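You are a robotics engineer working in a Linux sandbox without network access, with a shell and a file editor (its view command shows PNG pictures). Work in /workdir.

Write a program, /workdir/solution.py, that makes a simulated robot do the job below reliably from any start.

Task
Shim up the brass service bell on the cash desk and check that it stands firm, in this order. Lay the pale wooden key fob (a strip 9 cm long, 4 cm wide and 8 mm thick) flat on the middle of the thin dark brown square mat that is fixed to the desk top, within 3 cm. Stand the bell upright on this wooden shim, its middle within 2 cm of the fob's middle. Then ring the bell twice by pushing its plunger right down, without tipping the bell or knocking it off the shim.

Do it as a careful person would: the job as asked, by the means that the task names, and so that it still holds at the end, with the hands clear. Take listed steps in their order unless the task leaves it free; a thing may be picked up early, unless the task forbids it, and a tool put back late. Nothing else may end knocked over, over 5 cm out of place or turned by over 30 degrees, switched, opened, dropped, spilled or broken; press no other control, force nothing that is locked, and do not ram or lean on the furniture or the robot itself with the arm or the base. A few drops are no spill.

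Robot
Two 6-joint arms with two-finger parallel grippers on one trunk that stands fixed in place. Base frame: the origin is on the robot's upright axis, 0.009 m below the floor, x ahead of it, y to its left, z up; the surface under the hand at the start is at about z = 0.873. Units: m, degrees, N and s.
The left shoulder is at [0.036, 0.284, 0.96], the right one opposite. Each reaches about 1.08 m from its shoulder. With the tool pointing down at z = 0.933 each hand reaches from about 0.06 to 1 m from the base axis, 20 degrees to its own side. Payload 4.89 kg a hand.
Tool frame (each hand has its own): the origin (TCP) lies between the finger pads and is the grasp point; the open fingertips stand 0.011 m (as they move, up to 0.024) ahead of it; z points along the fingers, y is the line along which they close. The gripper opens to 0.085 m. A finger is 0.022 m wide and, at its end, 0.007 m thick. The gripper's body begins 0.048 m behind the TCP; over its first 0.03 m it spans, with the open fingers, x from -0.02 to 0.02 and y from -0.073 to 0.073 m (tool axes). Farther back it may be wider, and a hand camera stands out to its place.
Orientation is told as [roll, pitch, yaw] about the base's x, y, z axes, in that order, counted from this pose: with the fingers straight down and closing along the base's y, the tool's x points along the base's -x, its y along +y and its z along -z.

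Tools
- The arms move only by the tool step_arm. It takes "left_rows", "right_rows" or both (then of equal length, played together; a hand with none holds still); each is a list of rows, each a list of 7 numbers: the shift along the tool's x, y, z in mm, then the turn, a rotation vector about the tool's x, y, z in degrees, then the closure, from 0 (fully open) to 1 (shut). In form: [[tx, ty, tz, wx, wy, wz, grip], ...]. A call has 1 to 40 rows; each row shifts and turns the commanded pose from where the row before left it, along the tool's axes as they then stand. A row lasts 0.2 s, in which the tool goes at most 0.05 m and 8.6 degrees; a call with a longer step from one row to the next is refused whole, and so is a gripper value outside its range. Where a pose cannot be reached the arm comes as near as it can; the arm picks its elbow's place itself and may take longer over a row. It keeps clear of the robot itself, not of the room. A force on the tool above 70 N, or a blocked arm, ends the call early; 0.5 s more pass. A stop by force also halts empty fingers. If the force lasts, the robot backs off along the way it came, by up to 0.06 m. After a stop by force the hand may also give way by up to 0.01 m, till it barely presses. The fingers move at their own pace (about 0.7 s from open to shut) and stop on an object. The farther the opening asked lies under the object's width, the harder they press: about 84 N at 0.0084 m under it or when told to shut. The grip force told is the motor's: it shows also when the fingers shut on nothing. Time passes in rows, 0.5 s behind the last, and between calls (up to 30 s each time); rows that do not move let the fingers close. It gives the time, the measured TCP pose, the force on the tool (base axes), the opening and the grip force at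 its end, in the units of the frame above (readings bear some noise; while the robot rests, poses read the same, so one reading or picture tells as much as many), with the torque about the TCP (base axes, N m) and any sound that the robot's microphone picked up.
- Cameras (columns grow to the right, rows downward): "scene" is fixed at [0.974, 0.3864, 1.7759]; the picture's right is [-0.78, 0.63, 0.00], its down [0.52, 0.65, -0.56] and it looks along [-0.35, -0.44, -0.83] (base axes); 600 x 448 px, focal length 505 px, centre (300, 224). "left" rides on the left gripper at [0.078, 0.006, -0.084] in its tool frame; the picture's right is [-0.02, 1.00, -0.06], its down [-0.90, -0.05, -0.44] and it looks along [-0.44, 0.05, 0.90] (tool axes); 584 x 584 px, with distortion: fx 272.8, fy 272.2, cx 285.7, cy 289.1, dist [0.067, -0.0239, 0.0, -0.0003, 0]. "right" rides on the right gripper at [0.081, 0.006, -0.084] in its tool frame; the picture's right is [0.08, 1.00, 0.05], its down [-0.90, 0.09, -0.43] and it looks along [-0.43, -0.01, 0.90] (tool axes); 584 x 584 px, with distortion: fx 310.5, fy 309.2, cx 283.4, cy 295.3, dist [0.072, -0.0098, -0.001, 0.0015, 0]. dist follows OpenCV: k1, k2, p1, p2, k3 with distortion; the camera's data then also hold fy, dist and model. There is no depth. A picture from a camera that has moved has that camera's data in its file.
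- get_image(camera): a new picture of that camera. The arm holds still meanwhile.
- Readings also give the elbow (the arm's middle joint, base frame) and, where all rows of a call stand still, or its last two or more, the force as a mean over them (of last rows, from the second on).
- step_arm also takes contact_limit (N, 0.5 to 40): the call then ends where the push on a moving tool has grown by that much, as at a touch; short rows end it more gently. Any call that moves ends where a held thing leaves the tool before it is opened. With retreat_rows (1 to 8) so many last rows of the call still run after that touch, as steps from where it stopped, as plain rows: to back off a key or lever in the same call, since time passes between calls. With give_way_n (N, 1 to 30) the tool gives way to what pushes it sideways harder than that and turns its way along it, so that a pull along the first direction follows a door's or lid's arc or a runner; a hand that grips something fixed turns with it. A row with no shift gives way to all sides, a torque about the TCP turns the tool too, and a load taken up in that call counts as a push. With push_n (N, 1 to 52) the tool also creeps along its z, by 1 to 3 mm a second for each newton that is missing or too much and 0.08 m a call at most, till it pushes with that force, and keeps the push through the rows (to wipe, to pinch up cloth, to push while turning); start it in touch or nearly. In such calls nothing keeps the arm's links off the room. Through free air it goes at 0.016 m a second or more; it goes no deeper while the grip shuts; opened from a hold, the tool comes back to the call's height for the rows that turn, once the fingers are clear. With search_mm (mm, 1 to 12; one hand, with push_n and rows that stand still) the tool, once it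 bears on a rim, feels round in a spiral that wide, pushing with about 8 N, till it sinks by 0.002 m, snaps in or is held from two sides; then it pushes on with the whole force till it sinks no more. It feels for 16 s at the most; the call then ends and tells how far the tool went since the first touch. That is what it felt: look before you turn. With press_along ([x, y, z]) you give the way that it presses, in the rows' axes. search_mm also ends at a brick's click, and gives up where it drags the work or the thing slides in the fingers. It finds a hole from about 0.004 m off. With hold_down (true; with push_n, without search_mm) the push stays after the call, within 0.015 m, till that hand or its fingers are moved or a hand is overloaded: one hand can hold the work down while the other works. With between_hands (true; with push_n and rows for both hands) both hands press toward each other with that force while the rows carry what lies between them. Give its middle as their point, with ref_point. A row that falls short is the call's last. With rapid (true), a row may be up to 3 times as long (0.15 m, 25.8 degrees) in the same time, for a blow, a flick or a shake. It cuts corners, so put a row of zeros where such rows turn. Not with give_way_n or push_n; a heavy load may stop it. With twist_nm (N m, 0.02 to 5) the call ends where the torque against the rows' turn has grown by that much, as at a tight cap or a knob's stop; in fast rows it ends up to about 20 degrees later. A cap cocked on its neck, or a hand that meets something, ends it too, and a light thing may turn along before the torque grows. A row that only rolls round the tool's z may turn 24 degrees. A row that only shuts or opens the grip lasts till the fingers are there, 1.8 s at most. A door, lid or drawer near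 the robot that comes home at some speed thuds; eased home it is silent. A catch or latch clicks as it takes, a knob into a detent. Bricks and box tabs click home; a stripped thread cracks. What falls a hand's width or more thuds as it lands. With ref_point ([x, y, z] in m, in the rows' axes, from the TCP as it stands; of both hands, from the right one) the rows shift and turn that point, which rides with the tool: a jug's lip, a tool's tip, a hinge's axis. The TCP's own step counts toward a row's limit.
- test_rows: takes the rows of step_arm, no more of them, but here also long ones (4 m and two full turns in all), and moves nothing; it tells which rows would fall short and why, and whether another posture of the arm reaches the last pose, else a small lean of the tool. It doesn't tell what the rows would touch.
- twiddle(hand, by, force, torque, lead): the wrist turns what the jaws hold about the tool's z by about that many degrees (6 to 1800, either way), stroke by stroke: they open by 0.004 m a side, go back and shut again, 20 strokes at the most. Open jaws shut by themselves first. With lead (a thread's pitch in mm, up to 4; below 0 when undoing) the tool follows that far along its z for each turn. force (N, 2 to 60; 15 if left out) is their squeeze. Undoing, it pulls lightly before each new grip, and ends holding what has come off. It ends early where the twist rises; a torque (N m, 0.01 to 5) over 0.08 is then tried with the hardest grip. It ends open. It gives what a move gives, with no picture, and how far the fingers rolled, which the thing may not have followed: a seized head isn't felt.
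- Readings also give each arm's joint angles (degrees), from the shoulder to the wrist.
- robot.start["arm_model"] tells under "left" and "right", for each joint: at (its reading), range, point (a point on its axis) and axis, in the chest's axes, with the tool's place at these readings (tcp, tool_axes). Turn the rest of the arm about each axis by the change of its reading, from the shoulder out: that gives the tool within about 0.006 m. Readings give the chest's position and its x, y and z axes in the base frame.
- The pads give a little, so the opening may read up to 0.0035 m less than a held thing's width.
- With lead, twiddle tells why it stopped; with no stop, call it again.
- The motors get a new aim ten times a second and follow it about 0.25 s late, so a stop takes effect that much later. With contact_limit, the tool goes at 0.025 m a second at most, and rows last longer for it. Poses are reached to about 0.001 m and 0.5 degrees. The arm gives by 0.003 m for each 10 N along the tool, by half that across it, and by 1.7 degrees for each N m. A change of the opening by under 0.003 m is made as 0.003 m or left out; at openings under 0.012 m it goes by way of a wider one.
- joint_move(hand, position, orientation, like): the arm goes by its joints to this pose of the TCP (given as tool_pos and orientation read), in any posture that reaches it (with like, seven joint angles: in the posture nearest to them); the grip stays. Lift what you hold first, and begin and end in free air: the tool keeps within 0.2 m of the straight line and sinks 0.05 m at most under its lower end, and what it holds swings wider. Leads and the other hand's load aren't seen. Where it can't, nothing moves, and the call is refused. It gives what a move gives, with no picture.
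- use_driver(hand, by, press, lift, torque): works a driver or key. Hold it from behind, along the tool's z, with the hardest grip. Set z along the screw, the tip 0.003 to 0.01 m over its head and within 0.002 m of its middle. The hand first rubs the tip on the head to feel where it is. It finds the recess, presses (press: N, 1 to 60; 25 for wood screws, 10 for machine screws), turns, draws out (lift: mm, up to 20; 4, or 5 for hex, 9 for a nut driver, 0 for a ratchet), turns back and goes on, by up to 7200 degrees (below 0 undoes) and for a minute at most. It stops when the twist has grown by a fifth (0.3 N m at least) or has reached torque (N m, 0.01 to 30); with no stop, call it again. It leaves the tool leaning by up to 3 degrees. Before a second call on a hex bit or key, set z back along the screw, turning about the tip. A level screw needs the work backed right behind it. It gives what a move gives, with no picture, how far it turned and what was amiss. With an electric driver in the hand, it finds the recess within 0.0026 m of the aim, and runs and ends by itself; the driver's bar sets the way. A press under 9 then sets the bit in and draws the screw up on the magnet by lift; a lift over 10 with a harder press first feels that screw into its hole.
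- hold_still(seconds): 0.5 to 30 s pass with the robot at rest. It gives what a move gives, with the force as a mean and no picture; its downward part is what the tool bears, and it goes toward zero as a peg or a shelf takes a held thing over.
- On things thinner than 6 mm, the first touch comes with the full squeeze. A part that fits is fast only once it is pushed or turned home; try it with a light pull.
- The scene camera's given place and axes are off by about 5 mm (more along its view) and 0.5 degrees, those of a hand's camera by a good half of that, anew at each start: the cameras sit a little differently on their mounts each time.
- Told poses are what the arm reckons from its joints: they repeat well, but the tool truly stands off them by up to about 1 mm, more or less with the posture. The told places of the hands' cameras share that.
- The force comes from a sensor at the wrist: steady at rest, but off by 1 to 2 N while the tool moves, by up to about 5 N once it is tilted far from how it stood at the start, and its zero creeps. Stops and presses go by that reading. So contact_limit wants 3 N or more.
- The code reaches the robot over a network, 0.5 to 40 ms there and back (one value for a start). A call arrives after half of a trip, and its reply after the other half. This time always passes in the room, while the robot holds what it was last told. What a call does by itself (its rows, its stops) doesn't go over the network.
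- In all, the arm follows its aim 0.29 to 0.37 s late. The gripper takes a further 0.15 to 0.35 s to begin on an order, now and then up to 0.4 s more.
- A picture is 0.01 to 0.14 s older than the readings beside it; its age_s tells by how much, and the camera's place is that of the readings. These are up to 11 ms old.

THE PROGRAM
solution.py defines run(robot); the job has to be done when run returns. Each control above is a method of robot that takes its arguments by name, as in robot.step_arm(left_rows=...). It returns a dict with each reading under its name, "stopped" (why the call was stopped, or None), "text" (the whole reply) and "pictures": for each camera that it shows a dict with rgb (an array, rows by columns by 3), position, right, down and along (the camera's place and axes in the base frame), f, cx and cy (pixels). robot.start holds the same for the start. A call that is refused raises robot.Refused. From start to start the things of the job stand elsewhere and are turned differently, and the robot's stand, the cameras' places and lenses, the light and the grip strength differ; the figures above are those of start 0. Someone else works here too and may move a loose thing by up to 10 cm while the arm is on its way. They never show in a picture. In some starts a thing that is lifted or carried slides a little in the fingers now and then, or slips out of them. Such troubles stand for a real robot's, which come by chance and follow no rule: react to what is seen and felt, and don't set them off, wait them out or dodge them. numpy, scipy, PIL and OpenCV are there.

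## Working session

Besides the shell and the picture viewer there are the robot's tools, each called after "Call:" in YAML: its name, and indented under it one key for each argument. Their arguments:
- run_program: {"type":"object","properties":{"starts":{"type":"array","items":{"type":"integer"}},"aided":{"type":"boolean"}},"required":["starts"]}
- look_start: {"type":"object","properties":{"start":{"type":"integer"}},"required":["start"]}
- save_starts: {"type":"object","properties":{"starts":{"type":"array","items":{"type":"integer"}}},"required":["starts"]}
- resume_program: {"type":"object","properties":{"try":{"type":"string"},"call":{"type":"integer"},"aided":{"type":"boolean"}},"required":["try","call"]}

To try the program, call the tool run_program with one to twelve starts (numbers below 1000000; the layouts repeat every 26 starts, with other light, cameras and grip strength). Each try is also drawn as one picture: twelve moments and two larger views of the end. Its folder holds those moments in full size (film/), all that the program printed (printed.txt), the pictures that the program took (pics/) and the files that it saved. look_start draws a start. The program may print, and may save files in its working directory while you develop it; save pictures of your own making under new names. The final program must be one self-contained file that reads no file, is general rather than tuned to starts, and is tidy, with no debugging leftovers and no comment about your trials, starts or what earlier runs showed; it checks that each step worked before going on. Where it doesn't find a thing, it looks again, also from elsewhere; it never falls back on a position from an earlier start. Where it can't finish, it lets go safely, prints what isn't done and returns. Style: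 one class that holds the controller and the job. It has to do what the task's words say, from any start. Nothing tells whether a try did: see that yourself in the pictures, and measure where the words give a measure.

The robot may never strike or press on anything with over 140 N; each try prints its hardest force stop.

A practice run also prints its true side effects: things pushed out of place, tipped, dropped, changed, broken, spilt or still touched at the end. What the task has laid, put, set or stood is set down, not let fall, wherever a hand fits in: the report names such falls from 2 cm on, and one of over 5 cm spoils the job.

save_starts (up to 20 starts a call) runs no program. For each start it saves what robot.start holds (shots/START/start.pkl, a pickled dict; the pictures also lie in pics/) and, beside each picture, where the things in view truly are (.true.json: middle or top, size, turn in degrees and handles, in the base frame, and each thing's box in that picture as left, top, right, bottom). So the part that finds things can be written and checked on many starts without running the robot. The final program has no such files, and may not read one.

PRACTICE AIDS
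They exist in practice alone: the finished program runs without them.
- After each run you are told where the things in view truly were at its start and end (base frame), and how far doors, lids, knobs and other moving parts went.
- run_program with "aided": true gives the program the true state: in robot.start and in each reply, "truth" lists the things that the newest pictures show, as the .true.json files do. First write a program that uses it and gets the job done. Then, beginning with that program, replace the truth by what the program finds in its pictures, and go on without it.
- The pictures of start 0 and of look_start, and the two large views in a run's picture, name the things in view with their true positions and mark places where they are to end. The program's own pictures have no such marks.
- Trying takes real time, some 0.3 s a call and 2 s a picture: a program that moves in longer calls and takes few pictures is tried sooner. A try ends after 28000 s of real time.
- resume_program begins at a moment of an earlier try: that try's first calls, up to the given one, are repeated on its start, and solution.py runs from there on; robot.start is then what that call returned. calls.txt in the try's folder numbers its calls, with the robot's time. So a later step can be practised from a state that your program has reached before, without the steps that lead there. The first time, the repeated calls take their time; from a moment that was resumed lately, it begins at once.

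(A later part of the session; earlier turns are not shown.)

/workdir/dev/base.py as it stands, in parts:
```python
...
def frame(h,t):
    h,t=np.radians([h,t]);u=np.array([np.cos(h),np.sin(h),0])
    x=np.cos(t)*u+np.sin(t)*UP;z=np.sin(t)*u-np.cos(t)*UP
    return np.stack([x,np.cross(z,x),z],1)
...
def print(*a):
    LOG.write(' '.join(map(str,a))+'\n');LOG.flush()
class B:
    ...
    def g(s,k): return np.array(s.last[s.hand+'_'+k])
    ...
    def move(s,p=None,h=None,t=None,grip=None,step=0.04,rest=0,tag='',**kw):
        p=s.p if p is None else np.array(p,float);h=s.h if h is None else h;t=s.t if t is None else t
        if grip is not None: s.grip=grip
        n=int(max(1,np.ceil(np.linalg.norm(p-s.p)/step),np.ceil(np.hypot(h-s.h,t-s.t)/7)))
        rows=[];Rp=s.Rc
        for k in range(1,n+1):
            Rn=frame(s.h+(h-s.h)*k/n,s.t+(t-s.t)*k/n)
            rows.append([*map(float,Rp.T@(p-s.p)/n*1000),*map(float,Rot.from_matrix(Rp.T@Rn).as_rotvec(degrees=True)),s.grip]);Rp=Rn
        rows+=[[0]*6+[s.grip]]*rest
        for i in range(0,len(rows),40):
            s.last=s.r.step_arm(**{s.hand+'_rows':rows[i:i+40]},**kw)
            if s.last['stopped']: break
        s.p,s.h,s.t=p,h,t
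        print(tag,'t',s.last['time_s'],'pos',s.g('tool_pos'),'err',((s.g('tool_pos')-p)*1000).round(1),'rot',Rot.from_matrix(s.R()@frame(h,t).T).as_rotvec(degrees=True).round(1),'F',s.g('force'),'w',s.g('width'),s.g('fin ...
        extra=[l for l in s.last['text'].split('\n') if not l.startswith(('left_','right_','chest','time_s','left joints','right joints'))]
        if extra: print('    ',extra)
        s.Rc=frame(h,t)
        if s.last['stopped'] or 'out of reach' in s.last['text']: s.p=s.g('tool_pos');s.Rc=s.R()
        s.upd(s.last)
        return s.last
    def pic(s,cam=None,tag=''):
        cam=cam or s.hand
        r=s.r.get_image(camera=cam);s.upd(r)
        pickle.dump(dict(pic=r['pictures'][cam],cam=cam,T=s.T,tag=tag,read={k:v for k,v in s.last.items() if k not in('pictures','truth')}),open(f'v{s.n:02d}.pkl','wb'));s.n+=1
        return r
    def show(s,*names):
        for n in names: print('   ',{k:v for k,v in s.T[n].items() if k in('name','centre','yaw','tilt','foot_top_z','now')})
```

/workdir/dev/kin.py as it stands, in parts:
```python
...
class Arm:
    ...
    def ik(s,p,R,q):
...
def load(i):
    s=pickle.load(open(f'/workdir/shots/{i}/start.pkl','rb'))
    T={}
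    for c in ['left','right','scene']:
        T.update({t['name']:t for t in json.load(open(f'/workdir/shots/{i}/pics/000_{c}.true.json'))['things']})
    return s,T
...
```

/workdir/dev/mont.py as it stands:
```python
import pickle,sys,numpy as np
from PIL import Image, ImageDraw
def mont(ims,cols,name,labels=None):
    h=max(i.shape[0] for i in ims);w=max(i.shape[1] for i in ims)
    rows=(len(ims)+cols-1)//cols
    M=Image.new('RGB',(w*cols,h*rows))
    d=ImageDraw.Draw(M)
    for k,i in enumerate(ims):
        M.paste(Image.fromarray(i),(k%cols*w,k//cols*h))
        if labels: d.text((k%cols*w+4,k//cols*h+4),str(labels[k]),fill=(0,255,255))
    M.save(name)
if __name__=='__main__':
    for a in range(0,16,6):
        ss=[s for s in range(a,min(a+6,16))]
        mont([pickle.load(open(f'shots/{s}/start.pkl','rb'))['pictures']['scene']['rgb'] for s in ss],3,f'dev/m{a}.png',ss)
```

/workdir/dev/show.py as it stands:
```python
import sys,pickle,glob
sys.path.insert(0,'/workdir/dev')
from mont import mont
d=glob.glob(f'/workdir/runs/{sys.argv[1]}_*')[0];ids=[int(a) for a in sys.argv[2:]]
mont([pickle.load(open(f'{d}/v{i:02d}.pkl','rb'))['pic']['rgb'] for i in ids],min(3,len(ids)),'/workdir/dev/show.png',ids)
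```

```bash
cd /workdir; ls runs; cat runs/00[34]*/log.txt | sed "s/'name': //; s/  */ /g" | grep -v '^ t \|^open'
```

```text
002_start0
003_start0
003_start13
a t 5.4 pos [0.6507 0.001 1.1729] err [-0.3 -0. -0.1] rot [0.3 0. 0.1] F [0.1 0. 0.1] w 0.0851 0.0 q [ 41.8 114.8] None
f t 7.7 pos [ 0.7508 -0.0487 0.9926] err [-0.2 0.3 -0.4] rot [-0. -0.1 -0.1] F [-0.4 -0.1 -0.4] w 0.0851 0.1 q [ 71.1 159. ] None
f2 t 8.8 pos [ 0.7507 -0.0491 0.9427] err [-0.3 -0.1 -0.3] rot [-0. -0.1 -0.1] F [-0.7 0.9 -0.1] w 0.0851 0.0 q [ 74.5 159. ] None
down 0.016 t 12.3 pos [ 0.7518 -0.0502 0.8885] err [-0.4 -0. -0.5] rot [ 0.1 -0.1 -0.1] F [ 0.8 -0.2 0.4] w 0.0851 0.1 q [ 76.6 159. ] None
grip t 14.2 pos [ 0.7513 -0.05 0.8915] err [-0.9 0.2 2.5] rot [-0.1 -0.1 -0.1] F [-5.1 0.7 6.3] w 0.0739 82.1 q [ 76.6 159.1] None
 {'service bell', 'centre': [0.75, -0.049, 0.894], 'yaw': -60.0, 'tilt': 0, 'foot_top_z': [0.873, 0.915]}
lift t 16.3 pos [ 0.7523 -0.0504 0.9033] err [ 0.1 -0.2 -0.7] rot [-0.1 -0.1 -0.1] F [ 0.1 0.3 -3.7] w 0.0739 81.5 q [ 76. 159.] None
 {'service bell', 'centre': [0.751, -0.049, 0.906], 'yaw': -60.0, 'tilt': 0, 'foot_top_z': [0.885, 0.927]}
wait t 23.2 pos [ 0.7523 -0.0504 0.9033] err [ 0.1 -0.2 -0.7] rot [-0.1 -0.1 -0.1] F [ 0. 0.2 -3.3] w 0.0739 82.5 q [ 76. 159.] None
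 {'service bell', 'centre': [0.752, -0.049, 0.906], 'yaw': -60.0, 'tilt': 0, 'foot_top_z': [0.885, 0.927]}
down t 25.7 pos [ 0.7516 -0.0499 0.8913] err [-0.6 0.3 5.3] rot [-0.1 -0.1 -0.1] F [-0.1 -0.4 -1.8] w 0.0739 81.7 q [ 76.7 159. ] stopped in row 10 (left hand): the force on the tool changed by as much as was asked; the commanded pose now lies on the row's line, as far along as the tool got
 ["stopped in row 10 (left hand): the force on the tool changed by as much as was asked; the commanded pose now lies on the row's line, as far along as the tool got"]
down 0.022 t 33.0 pos [ 0.7527 -0.0505 0.8948] err [ 0.5 -0.3 -0.2] rot [ 0.1 0.1 -0.1] F [-0.2 -0.3 1.1] w 0.0848 0.1 q [ 76. 159.] None
grip t 35.5 pos [ 0.7526 -0.0506 0.895 ] err [ 0.4 -0.4 0. ] rot [ 0.1 0.1 -0.1] F [0.5 0.5 1.5] w 0.0723 81.8 q [ 76. 159.] None
 {'service bell', 'centre': [0.751, -0.049, 0.894], 'yaw': -60.0, 'tilt': 0, 'foot_top_z': [0.873, 0.915]}
lift t 37.7 pos [ 0.7529 -0.0505 0.9102] err [ 0.7 -0.3 0.2] rot [ 0.1 0.1 -0.1] F [ 0. 0.1 -3.6] w 0.0723 81.5 q [ 75.3 159.1] None
 {'service bell', 'centre': [0.751, -0.049, 0.909], 'yaw': -60.0, 'tilt': 0, 'foot_top_z': [0.888, 0.93]}
wait t 44.6 pos [ 0.7529 -0.0505 0.9101] err [ 0.7 -0.3 0.1] rot [ 0.1 0.1 -0.1] F [ 0. 0. -3.7] w 0.0723 81.4 q [ 75.3 159.1] None
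 {'service bell', 'centre': [0.751, -0.049, 0.909], 'yaw': -60.0, 'tilt': 0, 'foot_top_z': [0.888, 0.93]}
down t 47.4 pos [ 0.7525 -0.0503 0.8953] err [ 0.3 -0.1 3.3] rot [ 0.1 0.1 -0.1] F [-0.7 0.7 -1.9] w 0.0723 81.6 q [ 76.1 159.1] stopped in row 10 (left hand): the force on the tool changed by as much as was asked; the commanded pose now lies on the row's line, as far along as the tool got
 ["stopped in row 10 (left hand): the force on the tool changed by as much as was asked; the commanded pose now lies on the row's line, as far along as the tool got"]
down 0.03 t 54.6 pos [ 0.7516 -0.0502 0.9027] err [-0.6 -0. -0.3] rot [-0.2 -0.2 -0.1] F [-0.3 0.4 0.1] w 0.0851 0.0 q [ 76.3 159.1] None
grip t 56.5 pos [ 0.7516 -0.0502 0.9029] err [-0.6 -0. -0.1] rot [-0.2 -0.2 -0.1] F [0.4 0.7 0. ] w 0.0691 80.7 q [ 76.3 159.1] None
 {'service bell', 'centre': [0.751, -0.049, 0.894], 'yaw': -60.0, 'tilt': 0, 'foot_top_z': [0.873, 0.915]}
lift t 58.7 pos [ 0.7518 -0.0505 0.9172] err [-0.4 -0.3 -0.8] rot [-0.2 -0.2 -0.1] F [-0.4 0.7 -2.8] w 0.0691 80.9 q [ 75.6 159.1] None
 {'service bell', 'centre': [0.751, -0.049, 0.908], 'yaw': -60.0, 'tilt': 0, 'foot_top_z': [0.887, 0.929]}
wait t 65.5 pos [ 0.7518 -0.0505 0.9171] err [-0.4 -0.3 -0.9] rot [-0.2 -0.2 -0.1] F [-0.6 0.7 -3. ] w 0.0691 80.8 q [ 75.6 159.1] None
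 {'service bell', 'centre': [0.751, -0.049, 0.908], 'yaw': -60.0, 'tilt': 0, 'foot_top_z': [0.887, 0.929]}
down t 68.4 pos [ 0.7518 -0.0494 0.903 ] err [-0.4 0.8 3. ] rot [-0.2 -0.2 -0.1] F [-0.2 0.6 -2.4] w 0.0691 80.7 q [ 76.4 159. ] stopped in row 10 (left hand): the force on the tool changed by as much as was asked; the commanded pose now lies on the row's line, as far along as the tool got
 ["stopped in row 10 (left hand): the force on the tool changed by as much as was asked; the commanded pose now lies on the row's line, as far along as the tool got"]
 {'service bell', 'centre': [0.751, -0.049, 0.894], 'yaw': -59.0, 'tilt': 0, 'foot_top_z': [0.873, 0.915]}
 {'service bell plunger', 'centre': [0.751, -0.049, 0.921], 'now': -0.0}
press t 76.4 pos [ 0.7513 -0.0499 0.9505] err [ 0.3 -0.9 -0.5] rot [0.3 0. 0.4] F [-0.1 0.3 0.5] w 0.0 65.8 q [ 42.2 160.5] None
 {'service bell plunger', 'centre': [0.751, -0.049, 0.921], 'now': -0.0}
press t 77.7 pos [ 0.7513 -0.0499 0.9494] err [ 0.3 -0.9 -0.6] rot [0.3 0. 0.4] F [0.7 0.3 0.2] w 0.0 66.6 q [ 42.3 160.5] None
 {'service bell plunger', 'centre': [0.751, -0.049, 0.921], 'now': -0.0}
press t 79.0 pos [ 0.7513 -0.0497 0.9486] err [ 0.3 -0.7 -0.4] rot [0.3 0. 0.4] F [ 0.4 1. -0.1] w 0.0 66.4 q [ 42.5 160.5] None
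 {'service bell plunger', 'centre': [0.751, -0.049, 0.921], 'now': -0.0}
press t 80.3 pos [ 0.7513 -0.0496 0.9478] err [ 0.3 -0.6 -0.2] rot [0.3 0. 0.4] F [0.5 0.1 0.7] w 0.0 74.0 q [ 42.6 160.5] None
 {'service bell plunger', 'centre': [0.751, -0.049, 0.921], 'now': -0.0}
press t 81.6 pos [ 0.7513 -0.0496 0.9475] err [ 0.3 -0.6 0.5] rot [0.3 0. 0.4] F [0.5 0.2 2.3] w 0.0 73.6 q [ 42.6 160.5] None
 {'service bell plunger', 'centre': [0.751, -0.049, 0.921], 'now': 0.0003}
press t 82.9 pos [ 0.7516 -0.0496 0.9468] err [ 0.6 -0.6 0.8] rot [0.3 0. 0.4] F [0.5 0.3 2.8] w 0.0 73.3 q [ 42.7 160.5] None
 {'service bell plunger', 'centre': [0.751, -0.049, 0.92], 'now': 0.0008}
press t 84.2 pos [ 0.7512 -0.0499 0.946 ] err [ 0.2 -0.9 1. ] rot [ 0.4 -0.1 0.4] F [0.6 0.4 4. ] w 0.0 73.7 q [ 42.8 160.5] None
 {'service bell plunger', 'centre': [0.751, -0.049, 0.92], 'now': 0.0015}
press t 85.5 pos [ 0.7512 -0.0499 0.9456] err [ 0.2 -0.9 1.6] rot [ 0.4 -0.1 0.4] F [0.7 0.3 4.5] w 0.0 73.3 q [ 42.9 160.5] None
 ['heard: click']
 {'service bell plunger', 'centre': [0.751, -0.049, 0.919], 'now': 0.002}
press t 86.8 pos [ 0.7512 -0.0499 0.9447] err [ 0.2 -0.9 1.7] rot [ 0.4 -0.1 0.4] F [0.3 0.2 5.6] w 0.0 73.7 q [ 43. 160.5] None
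 {'service bell plunger', 'centre': [0.751, -0.049, 0.918], 'now': 0.0028}
press t 88.1 pos [ 0.7512 -0.0499 0.9446] err [ 0.2 -0.9 2.6] rot [ 0.3 -0.1 0.4] F [0.3 0.5 6.9] w 0.0 74.3 q [ 43. 160.5] None
 {'service bell plunger', 'centre': [0.751, -0.049, 0.918], 'now': 0.0028}
press t 89.3 pos [ 0.7512 -0.0499 0.9446] err [ 0.2 -0.9 3.6] rot [ 0.3 -0.1 0.4] F [0.2 0.7 8.8] w 0.0 73.6 q [ 43.1 160.5] None
 {'service bell plunger', 'centre': [0.751, -0.049, 0.918], 'now': 0.0028}
press t 90.6 pos [ 0.7512 -0.0499 0.9446] err [ 0.2 -0.9 4.6] rot [ 0.3 -0.1 0.4] F [ 0. 0.5 10.5] w 0.0 73.7 q [ 43.1 160.5] None
 {'service bell plunger', 'centre': [0.751, -0.049, 0.918], 'now': 0.0028}
press t 91.9 pos [ 0.7512 -0.0499 0.9445] err [ 0.2 -0.9 5.5] rot [ 0.3 -0.1 0.4] F [-0.5 0.7 12. ] w 0.0 73.5 q [ 43.2 160.5] None
 {'service bell plunger', 'centre': [0.751, -0.049, 0.918], 'now': 0.0028}
press t 93.2 pos [ 0.7512 -0.0499 0.9445] err [ 0.2 -0.9 6.5] rot [ 0.2 -0.2 0.4] F [-0.6 0.9 13.8] w 0.0 73.3 q [ 43.2 160.5] None
 {'service bell plunger', 'centre': [0.751, -0.049, 0.918], 'now': 0.0028}
up t 94.4 pos [ 0.7511 -0.0497 0.9875] err [ 0.1 -0.7 -0.5] rot [0.3 0. 0.4] F [ 0.8 1.5 -0.8] w 0.0 65.7 q [ 37.3 160.5] None
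a t 6.1 pos [ 0.6687 -0.0529 1.2754] err [-47.3 -17.9 3.4] rot [-0.1 -0.2 11.1] F [-0.8 -0.3 -0.4] w 0.0853 0.1 q [ 1.1 99.1] None
 ['right hand out of reach, approached as far as the arm can: row 12 (row 12: joint 3 at its end (1 is at the shoulder); short by 0.02 m and 4.0 degrees)']
```

```bash
cd /workdir; sed -i 's|np.ceil(np.hypot(h-s.h,t-s.t)/7)))|np.ceil(np.hypot(h-s.h,t-s.t)/6)))|' dev/base.py
sed -n '/^J=/,/^def load/p' dev/kin.py | sed '$d' > dev/kin_part.py
cat > dev/e2.py <<'E'
def tip(w): return 0.011+np.sqrt(.057**2-(w/2-.005)**2)-.0434
def corner(h,t,w): return frame(h,t)@np.array([-.011,0,tip(w)])
def survey(robot):
    s=B(robot,'left');T=s.T;z=T['service bell']['foot_top_z'][0]
    mat=np.array(T['label deactivator pad']['top']);main=1 if mat[1]>0 else -1
    A={1:s,-1:B(robot,'right')};n=0
    for sg in (1,-1): A[sg].move([.32,sg*.6,z+.3],h=-150*sg,tag='park')
    s.pic('scene');n=1
    for sg in (-main,main):
        s=A[sg];s.n=n;s.T=T
        s.move([.5,sg*.25,z+.26],h=-100*sg,t=20);
        s.move([.5,sg*.15,z+.24],h=-50*sg,t=35,tag='s1');s.pic()
        s.move([.72,sg*.12,z+.24],h=-30*sg,t=45,tag='s2');s.pic();n=s.n
        if sg!=main:
            s.move([.5,sg*.25,z+.26],h=-100*sg,t=20);s.move([.32,sg*.6,z+.3],h=-150*sg,t=0)
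    return s,main,z,mat
def run(robot):
    s,sg,z,mat=survey(robot);T=s.T
    a=Arm(robot.start,s.hand);hp=np.degrees(np.arctan2(mat[1]-a.P[0,1],mat[0]-a.P[0,0]))-12*sg
    for t in range(16,75,2):
        q=a.at.copy();q[5]=170;q=a.ik(mat+[0,0,.04],frame(hp,t),q)
        if q is not None and q[2]>18: break
    print('tilt',t,hp)
    fob=np.array(T['wooden key fob']['centre']);hf=T['wooden key fob']['yaw']-180*sg;tf=15
    s.move(fob+UP*.15,h=hf,t=tf,tag='over');s.pic()
    fob=np.array(T['wooden key fob']['centre'])
    p=np.r_[fob[:2],z]-corner(hf,tf,.06)
    s.move(p+UP*.02,grip=1-.06/.085,rest=2);s.pic()
    s.move(p-UP*.006,step=.002,contact_limit=4,tag='touch');s.move(rest=3,tag='rest')
    s.move(s.p+UP*(tip(.038)-tip(.06)+.0012),rest=1)
    s.move(grip=1-.033/.085,tag='grip');zg=s.g('tool_pos')[2];s.show('wooden key fob')
    s.move(s.p+UP*.11,tag='lift');s.pic();s.show('wooden key fob')
    p=mat-corner(hp,t,.038);u=np.r_[np.cos(np.radians(hp)),np.sin(np.radians(hp)),0]
    s.move(p+UP*.11-u*.1,h=hp,t=t,step=.025,tag='carry');s.pic();s.show('wooden key fob')
    s.move(p+UP*.04,step=.02,tag='above');s.pic();s.pic('scene');s.show('wooden key fob')
    for k in range(3):
        s.move(p-UP*.004,step=.002,contact_limit=6,tag='lay');s.move(rest=3,tag='rest');s.show('wooden key fob')
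        if s.g('tool_pos')[2]<p[2]+.002: break
    s.pic();s.move(grip=1-.065/.085);s.move(s.p+UP*.02);s.move(p+UP*.12-u*.1,grip=0);s.pic();s.show('wooden key fob')
    bell=np.array(T['service bell']['centre']);hb=hp-sg*12
    s.move(bell+UP*.12,h=hb,tag='over bell');s.pic();bell=np.array(T['service bell']['centre'])
    p=np.r_[bell[:2],z+.011]-corner(hb,t,.075)
    s.move(p+UP*.04,rest=2);s.pic();s.move(p,step=.004,contact_limit=5,tag='down')
    s.move(grip=1,rest=2,tag='grip');s.show('service bell');s.move(p+UP*.02,step=.005,rest=3,tag='lift');s.pic();s.show('service bell')
    fob=np.array(T['wooden key fob']['centre']);p=np.r_[fob[:2],z+.011+.01]-corner(hp,t,.075)
    s.move(p+UP*.012-u*.12,h=hp,step=.015,tag='carry');s.pic();s.show('service bell')
    s.move(p+UP*.012,step=.015,rest=2,tag='carry');s.pic();s.show('service bell')
    s.move(p-UP*.008,step=.0015,contact_limit=5,tag='set');s.move(rest=3,tag='rest');s.show('service bell')
    s.move(grip=0);s.move(s.p+UP*.03-u*.015,tag='off');s.move(p+UP*.1-u*.07,tag='off');s.pic();s.show('service bell','wooden key fob')
    s.move(grip=1);s.pic()
    p=np.array(T['service bell plunger']['handles'][0])-corner(hp,t,0)
    for k in range(2):
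        s.move(p+UP*.012,step=.02,rest=2,tag='above')
        if k==0: s.pic()
        s.move(p-UP*.015,step=.001,contact_limit=8,tag='press');s.show('service bell plunger')
        for j in range(3):
            s.move(s.p-UP*.001,rest=2,tag='more');s.show('service bell plunger')
        if k==0: s.pic();s.pic('scene')
    s.move(p+UP*.012);s.move(p+UP*.1-u*.12);s.pic();s.show('service bell','wooden key fob')
E
cat dev/base.py dev/kin_part.py dev/e2.py > solution.py
```

```text
(no output)
```

Call:
run_program:
  starts: [13,7]
  aided: true

```text
start 13: the program ran to its end; ended at 112 s after 74 calls; force stops 0; side effects: paid stamp tipped; paid stamp on the floor; paid stamp was pushed out of place; picture: runs/004_start13/film.png
truly, at the start (base frame, m): wooden key fob middle [0.515, -0.006, 0.977], turned 11.0 degrees; label deactivator pad top [1.036, -0.052, 0.974], turned -86.0 degrees; service bell middle [0.816, 0.015, 0.996], turned -66.0 degrees; service bell plunger middle [0.816, 0.015, 1.027], slid to -0.0 (shut 0.0, open 0.003); near desk security case lid middle [0.499, -0.178, 1.037], turned to -0.0 degrees (shut 0.0, open 105.0); sunglasses middle [0.507, -0.176, 1.001], turned -81.0 degrees; security case middle [0.499, -0.178, 1.003], turned -81.0 degrees; gift card middle [0.493, 0.17, 0.973], turned 42.0 degrees; bearing box middle [0.595, 0.118, 0.985], turned -50.0 degrees; rubber stamp middle [0.619, 0.004, 1.014], turned -112.0 degrees; ink pad middle [0.65, -0.172, 0.979], turned -80.0 degrees
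truly, at the end (base frame, m): wooden key fob middle [0.487, 0.061, 0.977], turned 9.0 degrees; label deactivator pad top [1.036, -0.052, 0.974], turned -86.0 degrees; service bell middle [0.485, -0.001, 1.0], turned -78.0 degrees; service bell plunger middle [0.486, -0.004, 1.031], slid to -0.0 (shut 0.0, open 0.003); near desk security case lid middle [0.499, -0.178, 1.037], turned to -0.0 degrees (shut 0.0, open 105.0); security case middle [0.499, -0.178, 1.003], turned -81.0 degrees; sunglasses middle [0.507, -0.176, 1.001], turned -81.0 degrees; ink pad middle [0.65, -0.172, 0.979], turned -80.0 degrees; bearing box middle [0.595, 0.118, 0.985], turned -50.0 degrees; gift card middle [0.493, 0.17, 0.973], turned 42.0 degrees
truly, parts that move: service bell plunger slides from 0 (shut) to 3 (open) mm: -0 at the start, -0 to -0 on the way, -0 at the end; near desk security case lid turns from 0 (shut) to 105 (open) degrees: -0 at the start, -0 to -0 on the way, -0 at the end

start 7: the program ran to its end; ended at 113 s after 77 calls; force stops 0; side effects: none; picture: runs/004_start7/film.png
truly, at the start (base frame, m): wooden key fob middle [0.637, -0.203, 0.877], turned 55.0 degrees; label deactivator pad top [1.041, 0.037, 0.875], turned -50.0 degrees; service bell middle [0.863, -0.033, 0.894], turned -61.0 degrees; service bell plunger middle [0.863, -0.033, 0.921], slid to -0.0 (shut 0.0, open 0.003); near desk security case lid middle [0.725, -0.317, 0.93], turned to -0.0 degrees (shut 0.0, open 105.0); security case middle [0.724, -0.317, 0.901], turned -60.0 degrees; sunglasses middle [0.731, -0.314, 0.897], turned -60.0 degrees; rubber stamp middle [0.738, -0.154, 0.91], turned -37.0 degrees; gift card middle [0.512, -0.06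, 0.874], turned 82.0 degrees; bearing box middle [0.611, -0.023, 0.884], turned 13.0 degrees; ink pad middle [0.859, -0.223, 0.88], turned -37.0 degrees; surf wax box middle [0.767, 0.057, 0.886], turned 18.0 degrees; sunblock tin middle [0.829, 0.149, 0.885], turned 3.0 degrees
truly, at the end (base frame, m): wooden key fob middle [1.035, 0.033, 0.879], turned 147.0 degrees; label deactivator pad top [1.041, 0.037, 0.875], turned -50.0 degrees; service bell middle [0.803, -0.055, 0.894], turned -61.0 degrees; service bell plunger middle [0.803, -0.055, 0.921], slid to -0.0 (shut 0.0, open 0.003); surf wax box middle [0.767, 0.057, 0.886], turned 18.0 degrees; bearing box middle [0.611, -0.023, 0.884], turned 13.0 degrees; rubber stamp middle [0.738, -0.154, 0.91], turned -37.0 degrees; sunblock tin middle [0.829, 0.149, 0.885], turned 3.0 degrees; gift card middle [0.512, -0.06, 0.874], turned 82.0 degrees; loyalty card middle [0.925, -0.121, 0.873], turned 40.0 degrees; bank card middle [0.948, 0.131, 0.874], turned 48.0 degrees; ink pad middle [0.859, -0.223, 0.88], turned -37.0 degrees; near desk security case lid middle [0.725, -0.317, 0.93], turned to -0.0 degrees (shut 0.0, open 105.0); sunglasses middle [0.731, -0.314, 0.897], turned -60.0 degrees; security case middle [0.724, -0.317, 0.901], turned -60.0 degrees
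truly, parts that move: service bell plunger slides from 0 (shut) to 3 (open) mm: -0 at the start, -0 to 2.8 on the way, -0 at the end; near desk security case lid turns from 0 (shut) to 105 (open) degrees: -0 at the start, -0 to -0 on the way, -0 at the end
```

```bash
cd /workdir; cat runs/004*/log.txt | sed "s/'name': //; s/  */ /g; s/rot \[[^]]*\]//; s/stopped in row.*/STOP/; s/'//g; s/pos \[[^]]*\]//" | grep -v '^ t \|^open\|^ \["STOP'
```

```text
park t 3.1  err [-0.1 -0.4 -0.4]  F [ 0.3 -0.3 0.9] w 0.0853 0.0 q [ 88.7 -30.2] None
park t 5.9  err [-0.3 -0.4 0.3]  F [-0.4 0.3 -0.3] w 0.0853 0.1 q [ 88.6 -29.9] None
s1 t 10.9  err [ 0.4 -0.3 0.1]  F [0.7 2. 0.6] w 0.0853 0.0 q [106.5 140.4] None
s2 t 12.8  err [ 0.6 -0.5 -0.3]  F [2. 1.3 0.1] w 0.0853 0.1 q [ 88.4 164.6] None
s1 t 23.7  err [-0.3 -0.3 0.8]  F [ 0. -0.6 -0.9] w 0.0853 0.1 q [106.6 140.6] None
s2 t 26.4  err [ 0. -0.5 0.6]  F [-0.6 0.7 -0.1] w 0.0853 0.1 q [ 88.6 164.7] None
tilt 46 32.66084818265099
over t 33.6  err [ 0.4 -0.4 1.2]  F [-0.5 -0.6 0.8] w 0.0853 0.1 q [61.3 16.6] None
touch t 38.2  err [-0.2 -0.2 6.5]  F [-0.5 -0.1 1.9] w 0.0605 0.1 q [80.2 16.8] STOP
rest t 39.6  err [0.1 0. 0. ]  F [ 0.3 -0.2 0.4] w 0.0605 0.0 q [80.1 16.3] None
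grip t 42.1  err [0. 0.1 0.1]  F [-0.4 -0.7 -0.6] w 0.0333 0.1 q [79.6 16.3] None
 {wooden key fob, centre: [0.488, 0.057, 0.977], yaw: 11.0, tilt: 0, foot_top_z: [0.972, 0.981]}
lift t 43.3  err [-0.2 0. -0. ]  F [ 0.2 -0.7 0. ] w 0.0333 0.1 q [65.7 16.3] None
 {wooden key fob, centre: [0.488, 0.057, 0.977], yaw: 11.0, tilt: 0, foot_top_z: [0.972, 0.981]}
carry t 49.3  err [-0. 1.1 -0.7]  F [-0.9 0.4 -0.3] w 0.0333 0.0 q [ 54.1 160.9] None
 {wooden key fob, centre: [0.488, 0.057, 0.977], yaw: 11.0, tilt: 0, foot_top_z: [0.972, 0.981]}
above t 51.3  err [-0.7 1.5 -0.5]  F [-0.2 -0.4 -0.4] w 0.0333 0.2 q [ 21.7 163.1] None
 {wooden key fob, centre: [0.488, 0.057, 0.977], yaw: 11.0, tilt: 0, foot_top_z: [0.972, 0.981]}
lay t 56.6  err [-0.6 2.1 4.9]  F [0.3 0.5 0.2] w 0.0333 0.3 q [ 27.3 163.1] STOP
rest t 58.0  err [-0.1 0.1 0.1]  F [-0.2 0.6 -0.2] w 0.0333 0.0 q [ 26.7 163.5] None
 {wooden key fob, centre: [0.488, 0.057, 0.977], yaw: 11.0, tilt: 0, foot_top_z: [0.972, 0.981]}
 {wooden key fob, centre: [0.488, 0.057, 0.977], yaw: 11.0, tilt: 0, foot_top_z: [0.972, 0.981]}
over bell t 63.3  err [1.4 0.4 0.2]  F [ 0.2 -0.4 0. ] w 0.0853 0.1 q [ 69.7 159. ] None
down t 67.6  err [0.6 0.3 0.3]  F [0.3 0. 0.2] w 0.0853 0.0 q [ 78.5 158.9] None
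grip t 69.4  err [0.5 0.1 1.1]  F [ 0.1 -0.1 0.3] w 0.0789 68.6 q [ 78.5 158.8] None
 {service bell, centre: [0.816, 0.015, 0.996], yaw: -66.0, tilt: 0, foot_top_z: [0.972, 1.019]}
lift t 71.6  err [0.5 0. 0.8]  F [-0.3 -1.3 -2.4] w 0.0789 68.7 q [ 77.5 158.8] None
 {service bell, centre: [0.816, 0.015, 1.016], yaw: -66.0, tilt: 0, foot_top_z: [0.992, 1.039]}
carry t 76.9  err [98.1 4. 1.8]  F [-0.2 -0.3 -3.1] w 0.0789 68.6 q [126.6 175.4] None
 [right hand out of reach, approached as far as the arm can: row 23 (row 23: joint 6 at its end (1 is at the shoulder); short by 0.009 m and 1.0 degrees)]
 {service bell, centre: [0.484, -0.004, 1.019], yaw: -75.0, tilt: 0, foot_top_z: [0.995, 1.042]}
carry t 77.7  err [ -2.8 -59.5 2. ]  F [-0.2 -0.4 -3. ] w 0.0789 68.5 q [126.5 175.5] None
 [right hand out of reach, approached as far as the arm can: row 1 (row 1: joint 6 at its end (1 is at the shoulder); short by 0.012 m and 3.0 degrees), heard: thud, thud, thud]
 {service bell, centre: [0.484, -0.003, 1.019], yaw: -75.0, tilt: 0, foot_top_z: [0.995, 1.043]}
set t 79.7  err [ -2. -57.4 20.9]  F [-0.1 -0.7 -2.5] w 0.0789 68.5 q [126.4 175.5] None
rest t 81.2  err [ -2. -57.4 20.8]  F [ 0. -0.9 -2.3] w 0.0789 68.7 q [126.4 175.5] None
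 {service bell, centre: [0.485, 0.0, 1.018], yaw: -75.0, tilt: 1, foot_top_z: [0.993, 1.042]}
off t 83.2  err [ -1.2 -56.8 20.6]  F [-0.1 -0.3 -0.7] w 0.0853 0.1 q [126.1 175.4] None
off t 84.4  err [ 0. -58.6 20.9]  F [-0.1 0.6 -0.7] w 0.0853 0.0 q [125.5 174.8] None
 {service bell, centre: [0.485, -0.001, 1.0], yaw: -78.0, tilt: 6, foot_top_z: [0.972, 1.029]}
 {wooden key fob, centre: [0.487, 0.061, 0.977], yaw: 9.0, tilt: 0, foot_top_z: [0.972, 0.981]}
above t 88.1  err [ 1.6 -56. 21.5]  F [0.2 0.3 0.4] w 0.0 36.8 q [127.5 169.4] None
press t 94.1  err [ 1.9 -56.1 21.9]  F [ 0.2 0.3 -0.1] w 0.0 36.3 q [130. 169.4] None
 {service bell plunger, centre: [0.486, -0.004, 1.031], now: -0.0}
more t 95.3  err [ 1.7 -56.2 21.6]  F [ 0.1 -0.1 0.6] w 0.0 36.7 q [130.1 169.4] None
 {service bell plunger, centre: [0.486, -0.004, 1.031], now: -0.0}
more t 96.5  err [ 1.6 -56.2 21.8]  F [ 0.2 -0.1 1.1] w 0.0 36.3 q [130.2 169.4] None
 {service bell plunger, centre: [0.486, -0.004, 1.031], now: -0.0}
more t 97.7  err [ 1.7 -56.2 21.6]  F [-0.7 -0.4 0.9] w 0.0 36.7 q [130.3 169.4] None
 {service bell plunger, centre: [0.486, -0.004, 1.031], now: -0.0}
above t 99.2  err [ 1.6 -55.9 21.3]  F [-0.1 -0.3 -0.9] w 0.0 37.1 q [127.5 169.4] None
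press t 105.2  err [ 2.2 -56. 21.5]  F [ 0. -0.8 0.2] w 0.0 36.6 q [130. 169.4] None
 {service bell plunger, centre: [0.486, -0.004, 1.031], now: -0.0}
more t 106.4  err [ 2.2 -56.1 21.5]  F [-0.1 0.7 0.1] w 0.0 36.6 q [130.1 169.4] None
 {service bell plunger, centre: [0.486, -0.004, 1.031], now: -0.0}
more t 107.7  err [ 2.1 -56. 21.7]  F [-0.2 0.7 0. ] w 0.0 36.8 q [130.2 169.4] None
 {service bell plunger, centre: [0.486, -0.004, 1.031], now: -0.0}
more t 108.9  err [ 2.2 -55.9 21.5]  F [-0.3 0.2 0. ] w 0.0 36.9 q [130.3 169.4] None
 {service bell plunger, centre: [0.486, -0.004, 1.031], now: -0.0}
 {service bell, centre: [0.485, -0.001, 1.0], yaw: -78.0, tilt: 6, foot_top_z: [0.972, 1.029]}
 {wooden key fob, centre: [0.487, 0.061, 0.977], yaw: 9.0, tilt: 0, foot_top_z: [0.972, 0.981]}
park t 2.9  err [-0.5 -0.4 -0.2]  F [ 0. -0.3 -0.2] w 0.0853 0.0 q [106.2 -30. ] None
park t 5.4  err [0.1 0.2 0.1]  F [ 1. -0.1 -0.1] w 0.0853 0.0 q [106.2 -29.8] None
s1 t 10.6  err [0. 0.5 0.3]  F [ 0. -1.6 0.4] w 0.0853 0.1 q [119.6 140.7] None
s2 t 12.7  err [0.4 0.7 0.4]  F [ 0. -0.9 0.5] w 0.0853 0.0 q [ 98.9 164.4] None
s1 t 23.7  err [-0.3 0.6 0.2]  F [-2. -1.1 -0.6] w 0.0853 0.0 q [119.7 140.1] None
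s2 t 25.8  err [ 0.2 -0.1 0.3]  F [-2.8 -1.1 -0.6] w 0.0853 0.1 q [ 98.9 164.7] None
tilt 44 -33.326565546374454
over t 30.0  err [0.5 0.5 1.5]  F [ 0.3 -0.1 0.3] w 0.0853 0.0 q [31.1 88.9] None
touch t 35.0  err [ 0.9 -0.3 6.4]  F [ 0.5 -0.1 1.5] w 0.0605 0.1 q [47.6 89.4] STOP
rest t 36.5  err [0. 0. 0.]  F [0.2 0. 0.8] w 0.0605 0.0 q [47.4 88.9] None
grip t 39.0  err [ 0. 0.1 -0. ]  F [ 0.3 -0.5 0.3] w 0.0381 18.9 q [47. 88.9] None
 {wooden key fob, centre: [0.638, -0.203, 0.877], yaw: 55.0, tilt: 0, foot_top_z: [0.873, 0.881]}
lift t 40.2  err [-0.6 0.2 -0.2]  F [ 0.4 0.1 -0.4] w 0.0381 19.3 q [33.7 88.9] None
 {wooden key fob, centre: [0.637, -0.203, 0.987], yaw: 55.0, tilt: 0, foot_top_z: [0.983, 0.99]}
carry t 44.5  err [0.4 0.1 0.2]  F [-2.6 -1.1 -1.1] w 0.0381 18.7 q [ 57.9 160.5] None
 {wooden key fob, centre: [0.956, 0.093, 0.986], yaw: 147.0, tilt: 29, foot_top_z: [0.962, 1.011]}
above t 46.6  err [-0.3 -0.8 0.4]  F [-2.9 -1.5 -0.4] w 0.0381 19.0 q [ 22.9 162.9] None
 {wooden key fob, centre: [1.039, 0.038, 0.917], yaw: 147.0, tilt: 29, foot_top_z: [0.892, 0.941]}
lay t 49.8  err [ 0.8 -1.3 25.2]  F [-2.8 -1.1 -0.6] w 0.0381 18.2 q [ 23.2 162.9] STOP
rest t 51.3  err [-0.8 0.5 0.5]  F [-2.6 -1.1 -1.1] w 0.0381 18.9 q [ 23.1 162.8] None
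 {wooden key fob, centre: [1.039, 0.038, 0.898], yaw: 147.0, tilt: 26, foot_top_z: [0.876, 0.92]}
lay t 52.8  err [ 0.2 -0.7 23.6]  F [-2.8 -1.1 -0.8] w 0.0381 19.0 q [ 23.1 162.8] STOP
rest t 54.2  err [0.1 0. 0.5]  F [-2.6 -1.5 -0.8] w 0.0381 18.7 q [ 24. 163.4] None
 {wooden key fob, centre: [1.039, 0.038, 0.897], yaw: 148.0, tilt: 24, foot_top_z: [0.876, 0.918]}
lay t 57.6  err [-0.4 -0.6 4.4]  F [-2.4 -1.9 0.3] w 0.0381 18.7 q [ 25.3 163.3] STOP
rest t 59.0  err [0. 0.1 0.1]  F [-3. -1.4 -0.2] w 0.0377 18.2 q [ 24.6 162.8] None
 {wooden key fob, centre: [1.038, 0.038, 0.879], yaw: 147.0, tilt: 1, foot_top_z: [0.875, 0.883]}
 {wooden key fob, centre: [1.038, 0.038, 0.879], yaw: 147.0, tilt: 0, foot_top_z: [0.875, 0.883]}
over bell t 64.1  err [ 0.5 -0.4 -0.5]  F [-2.3 -1.7 -1. ] w 0.0847 0.0 q [ 63.9 157.8] None
down t 67.9  err [ 0.9 0.1 17.9]  F [-2.5 -1.9 -0.5] w 0.0847 0.0 q [ 68.6 157.8] STOP
grip t 69.8  err [0. 0.1 0.1]  F [-2.8 -1.4 -0.5] w 0.0 19.0 q [ 68.5 157.5] None
 {service bell, centre: [0.803, -0.056, 0.894], yaw: -61.0, tilt: 0, foot_top_z: [0.873, 0.915]}
lift t 71.3  err [0.2 0.9 0.1]  F [-2.7 -1.2 -0.8] w 0.0 19.2 q [ 68.7 157.5] None
 {service bell, centre: [0.803, -0.056, 0.894], yaw: -61.0, tilt: 0, foot_top_z: [0.873, 0.915]}
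carry t 74.1  err [0.5 0.1 0.2]  F [-2.9 -1.4 -0.6] w 0.0 18.8 q [ 65.9 160. ] None
 {service bell, centre: [0.803, -0.056, 0.894], yaw: -61.0, tilt: 0, foot_top_z: [0.873, 0.915]}
carry t 77.0  err [ 0.1 -0.9 -0.7]  F [-2.6 -1.5 -0.8] w 0.0 18.3 q [ 21.3 162.8] None
 {service bell, centre: [0.803, -0.056, 0.894], yaw: -61.0, tilt: 0, foot_top_z: [0.873, 0.915]}
set t 80.6  err [ 0.1 -0.4 3.6]  F [-3.1 -1.3 0.9] w 0.0 14.8 q [ 22.3 162.8] STOP
rest t 82.1  err [ 0. -0.1 0. ]  F [-3.2 -1.1 0.1] w 0.0 14.9 q [ 22.3 162.8] None
 {service bell, centre: [0.803, -0.056, 0.894], yaw: -61.0, tilt: 0, foot_top_z: [0.873, 0.915]}
off t 85.0  err [-0.2 -0. -0.5]  F [-2.8 -1.3 -0.8] w 0.0853 0.0 q [ 30. 162.5] None
off t 86.3  err [-0. -0.1 -0.7]  F [-2.5 -1.6 -0.9] w 0.0853 0.0 q [ 47.7 161.3] None
 {service bell, centre: [0.803, -0.056, 0.894], yaw: -61.0, tilt: 0, foot_top_z: [0.873, 0.915]}
 {wooden key fob, centre: [1.035, 0.033, 0.879], yaw: 147.0, tilt: 0, foot_top_z: [0.875, 0.883]}
above t 92.5  err [0. 0. 0.4]  F [-2.8 -1.1 -0.7] w 0.0 14.5 q [ 79.4 171.2] None
press t 97.4  err [ 0.5 0. 13.1]  F [-2.4 -2.3 2.9] w 0.0 14.7 q [ 79.9 171.2] STOP
 [heard: click, "STOP
 {service bell plunger, centre: [0.803, -0.056, 0.92], now: 0.0014}
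more t 98.7  err [ 0. -0.1 0.5]  F [-2.4 -1.7 3.9] w 0.0 15.1 q [ 79.8 171.7] None
 {service bell plunger, centre: [0.803, -0.056, 0.919], now: 0.0019}
more t 99.9  err [-0.6 0.4 1.2]  F [-3.2 -1. 4.7] w 0.0 15.2 q [ 79.9 171.7] None
 {service bell plunger, centre: [0.803, -0.055, 0.919], now: 0.0025}
more t 101.2  err [-0.7 0.4 1.8]  F [-2. -1. 6.3] w 0.0 15.3 q [ 80. 171.7] None
 {service bell plunger, centre: [0.803, -0.055, 0.918], now: 0.0028}
above t 102.5  err [-0.3 0.1 -1. ]  F [-2.5 -1.2 -1.1] w 0.0 14.4 q [ 79.4 171.7] None
press t 107.0  err [-0.9 0.8 13.2]  F [-1.8 -1.8 3.1] w 0.0 15.6 q [ 80.3 171.7] STOP
 [heard: click, "STOP
 {service bell plunger, centre: [0.803, -0.055, 0.92], now: 0.0015}
more t 108.3  err [ 0.2 -0.1 0.4]  F [-2.3 -1.7 3.7] w 0.0 15.4 q [ 80. 171.2] None
 {service bell plunger, centre: [0.803, -0.055, 0.919], now: 0.0021}
more t 109.6  err [ 0.2 -0.1 1.2]  F [-1.7 -0.2 4.3] w 0.0 14.9 q [ 80. 171.2] None
 {service bell plunger, centre: [0.803, -0.055, 0.919], now: 0.0023}
more t 110.8  err [ 0.2 -0.2 1.8]  F [-2.2 -1.8 5.7] w 0.0 14.6 q [ 80.1 171.2] None
 {service bell plunger, centre: [0.803, -0.055, 0.918], now: 0.0028}
 {service bell, centre: [0.803, -0.055, 0.894], yaw: -61.0, tilt: 0, foot_top_z: [0.873, 0.915]}
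 {wooden key fob, centre: [1.035, 0.033, 0.879], yaw: 147.0, tilt: 0, foot_top_z: [0.875, 0.883]}
```

```bash
cd /workdir; sed -i "s|{sys.argv\[1\]}_\*|{sys.argv[1]}*|" dev/show.py; python3 - <<'E'
import sys,pickle,cv2
sys.path.insert(0,'/workdir/dev')
from mont import mont
L=[(7,1),(7,2),(7,4),(7,6),(7,8),(7,13),(13,2),(13,6),(13,10),(13,13),(13,14),(13,15)]
mont([cv2.resize(pickle.load(open(f'runs/004_start{s}/v{i:02d}.pkl','rb'))['pic']['rgb'],None,fx=.72,fy=.72,interpolation=cv2.INTER_AREA) for s,i in L],4,'dev/show.png',L)
E
```

```text
(no output)
```

View /workdir/dev/show.png

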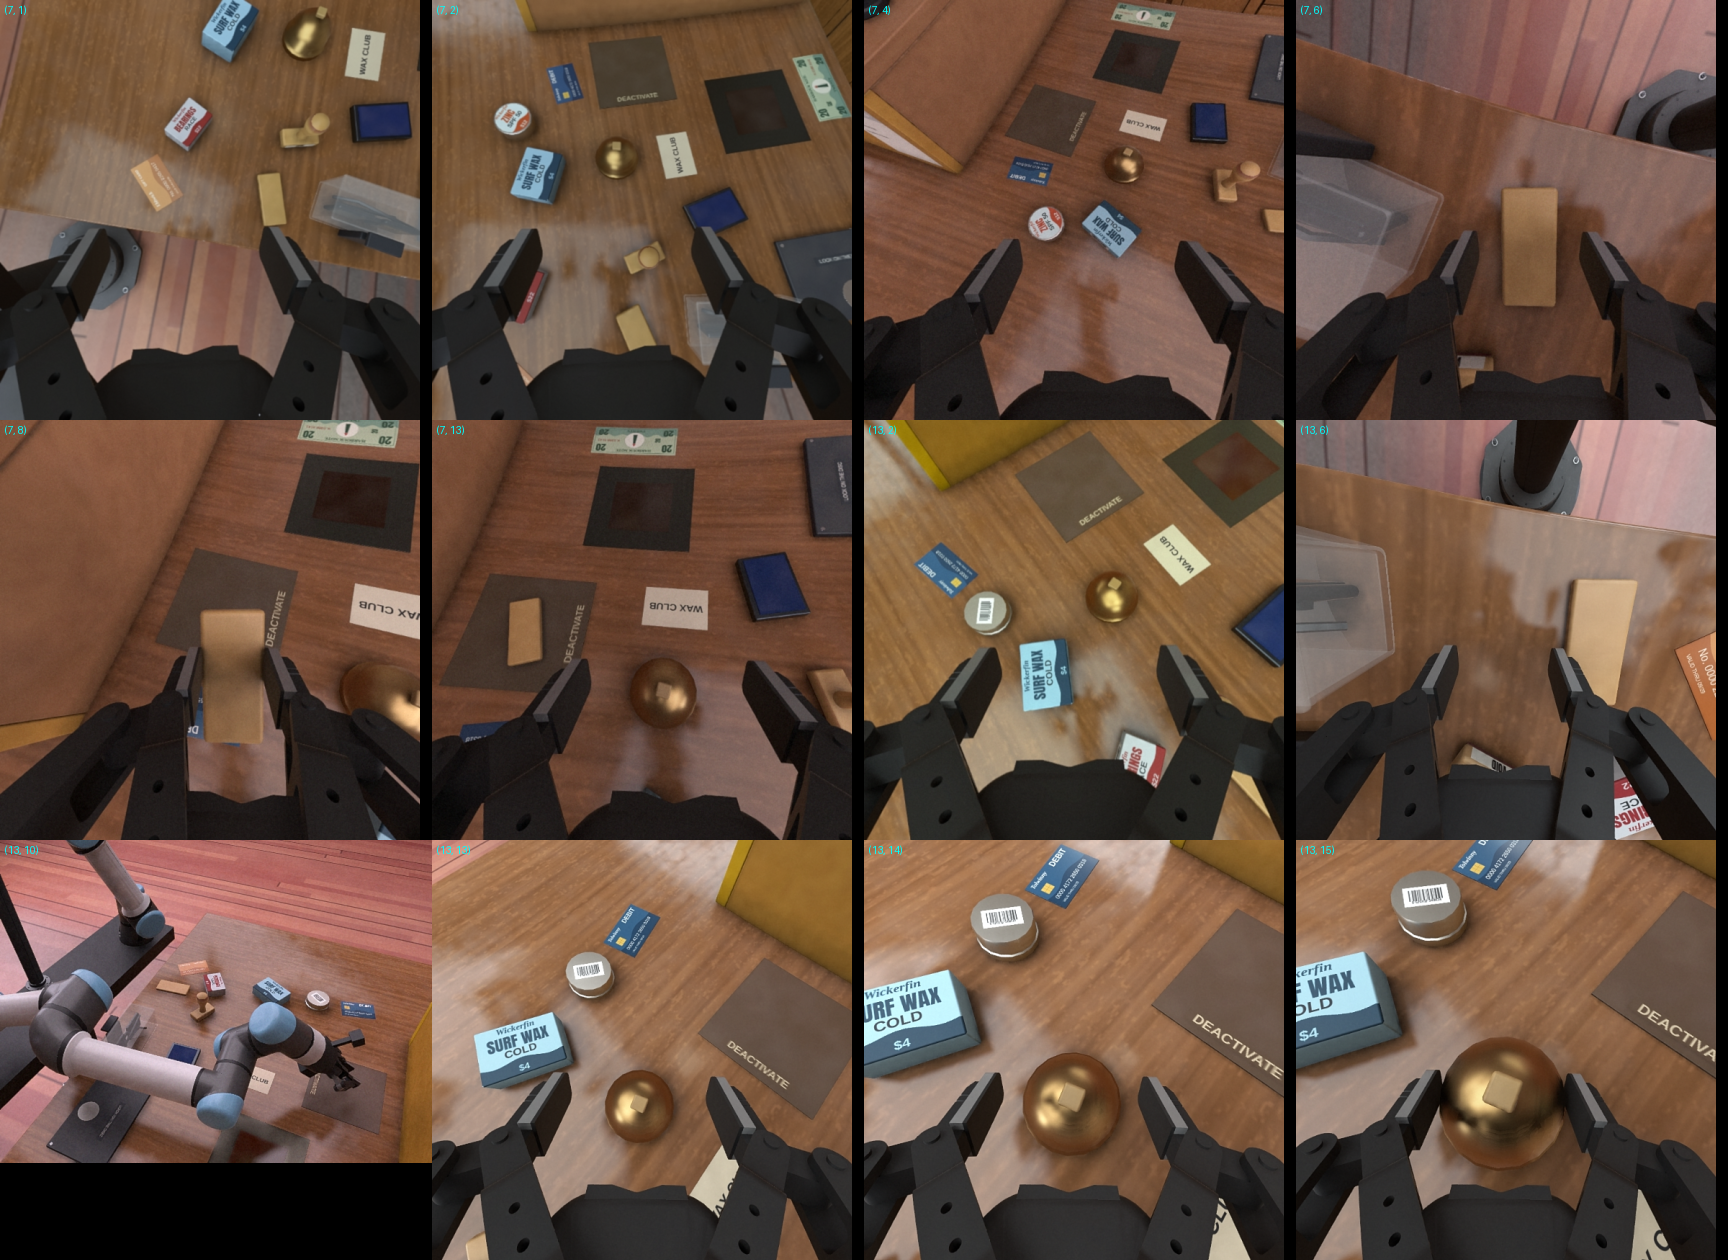

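```bash
cd /workdir; python3 - <<'E'
s=open('dev/e2.py').read()
s=s[:s.index('def run')].replace('[.5,sg*.15,z+.24]','[.55,sg*.15,z+.24]')
s+='''
def run(robot):
    pickle.dump(robot.start,open('start.pkl','wb'))
    s,sg,z,mat=survey(robot);T=s.T
    hp=np.degrees(np.arctan2(mat[1]-sg*.42,mat[0]-.06))-12*sg;u=np.r_[np.cos(np.radians(hp)),np.sin(np.radians(hp)),0]
    s.move(mat+UP*.14-u*.12,h=hp,t=35);s.pic(tag='mat')
    bell=np.array(T['service bell']['centre'])
    s.move(bell+UP*.11,h=hp-sg*25,t=30);s.pic(tag='bell')
    fob=np.array(T['wooden key fob']['centre']);hf=T['wooden key fob']['yaw']-180*sg
    s.move(fob+UP*.13,h=hf,t=15);s.pic(tag='fob')
'''
open('dev/e3.py','w').write(s)
E
cat dev/base.py dev/kin_part.py dev/e3.py > solution.py
```

```text
(no output)
```

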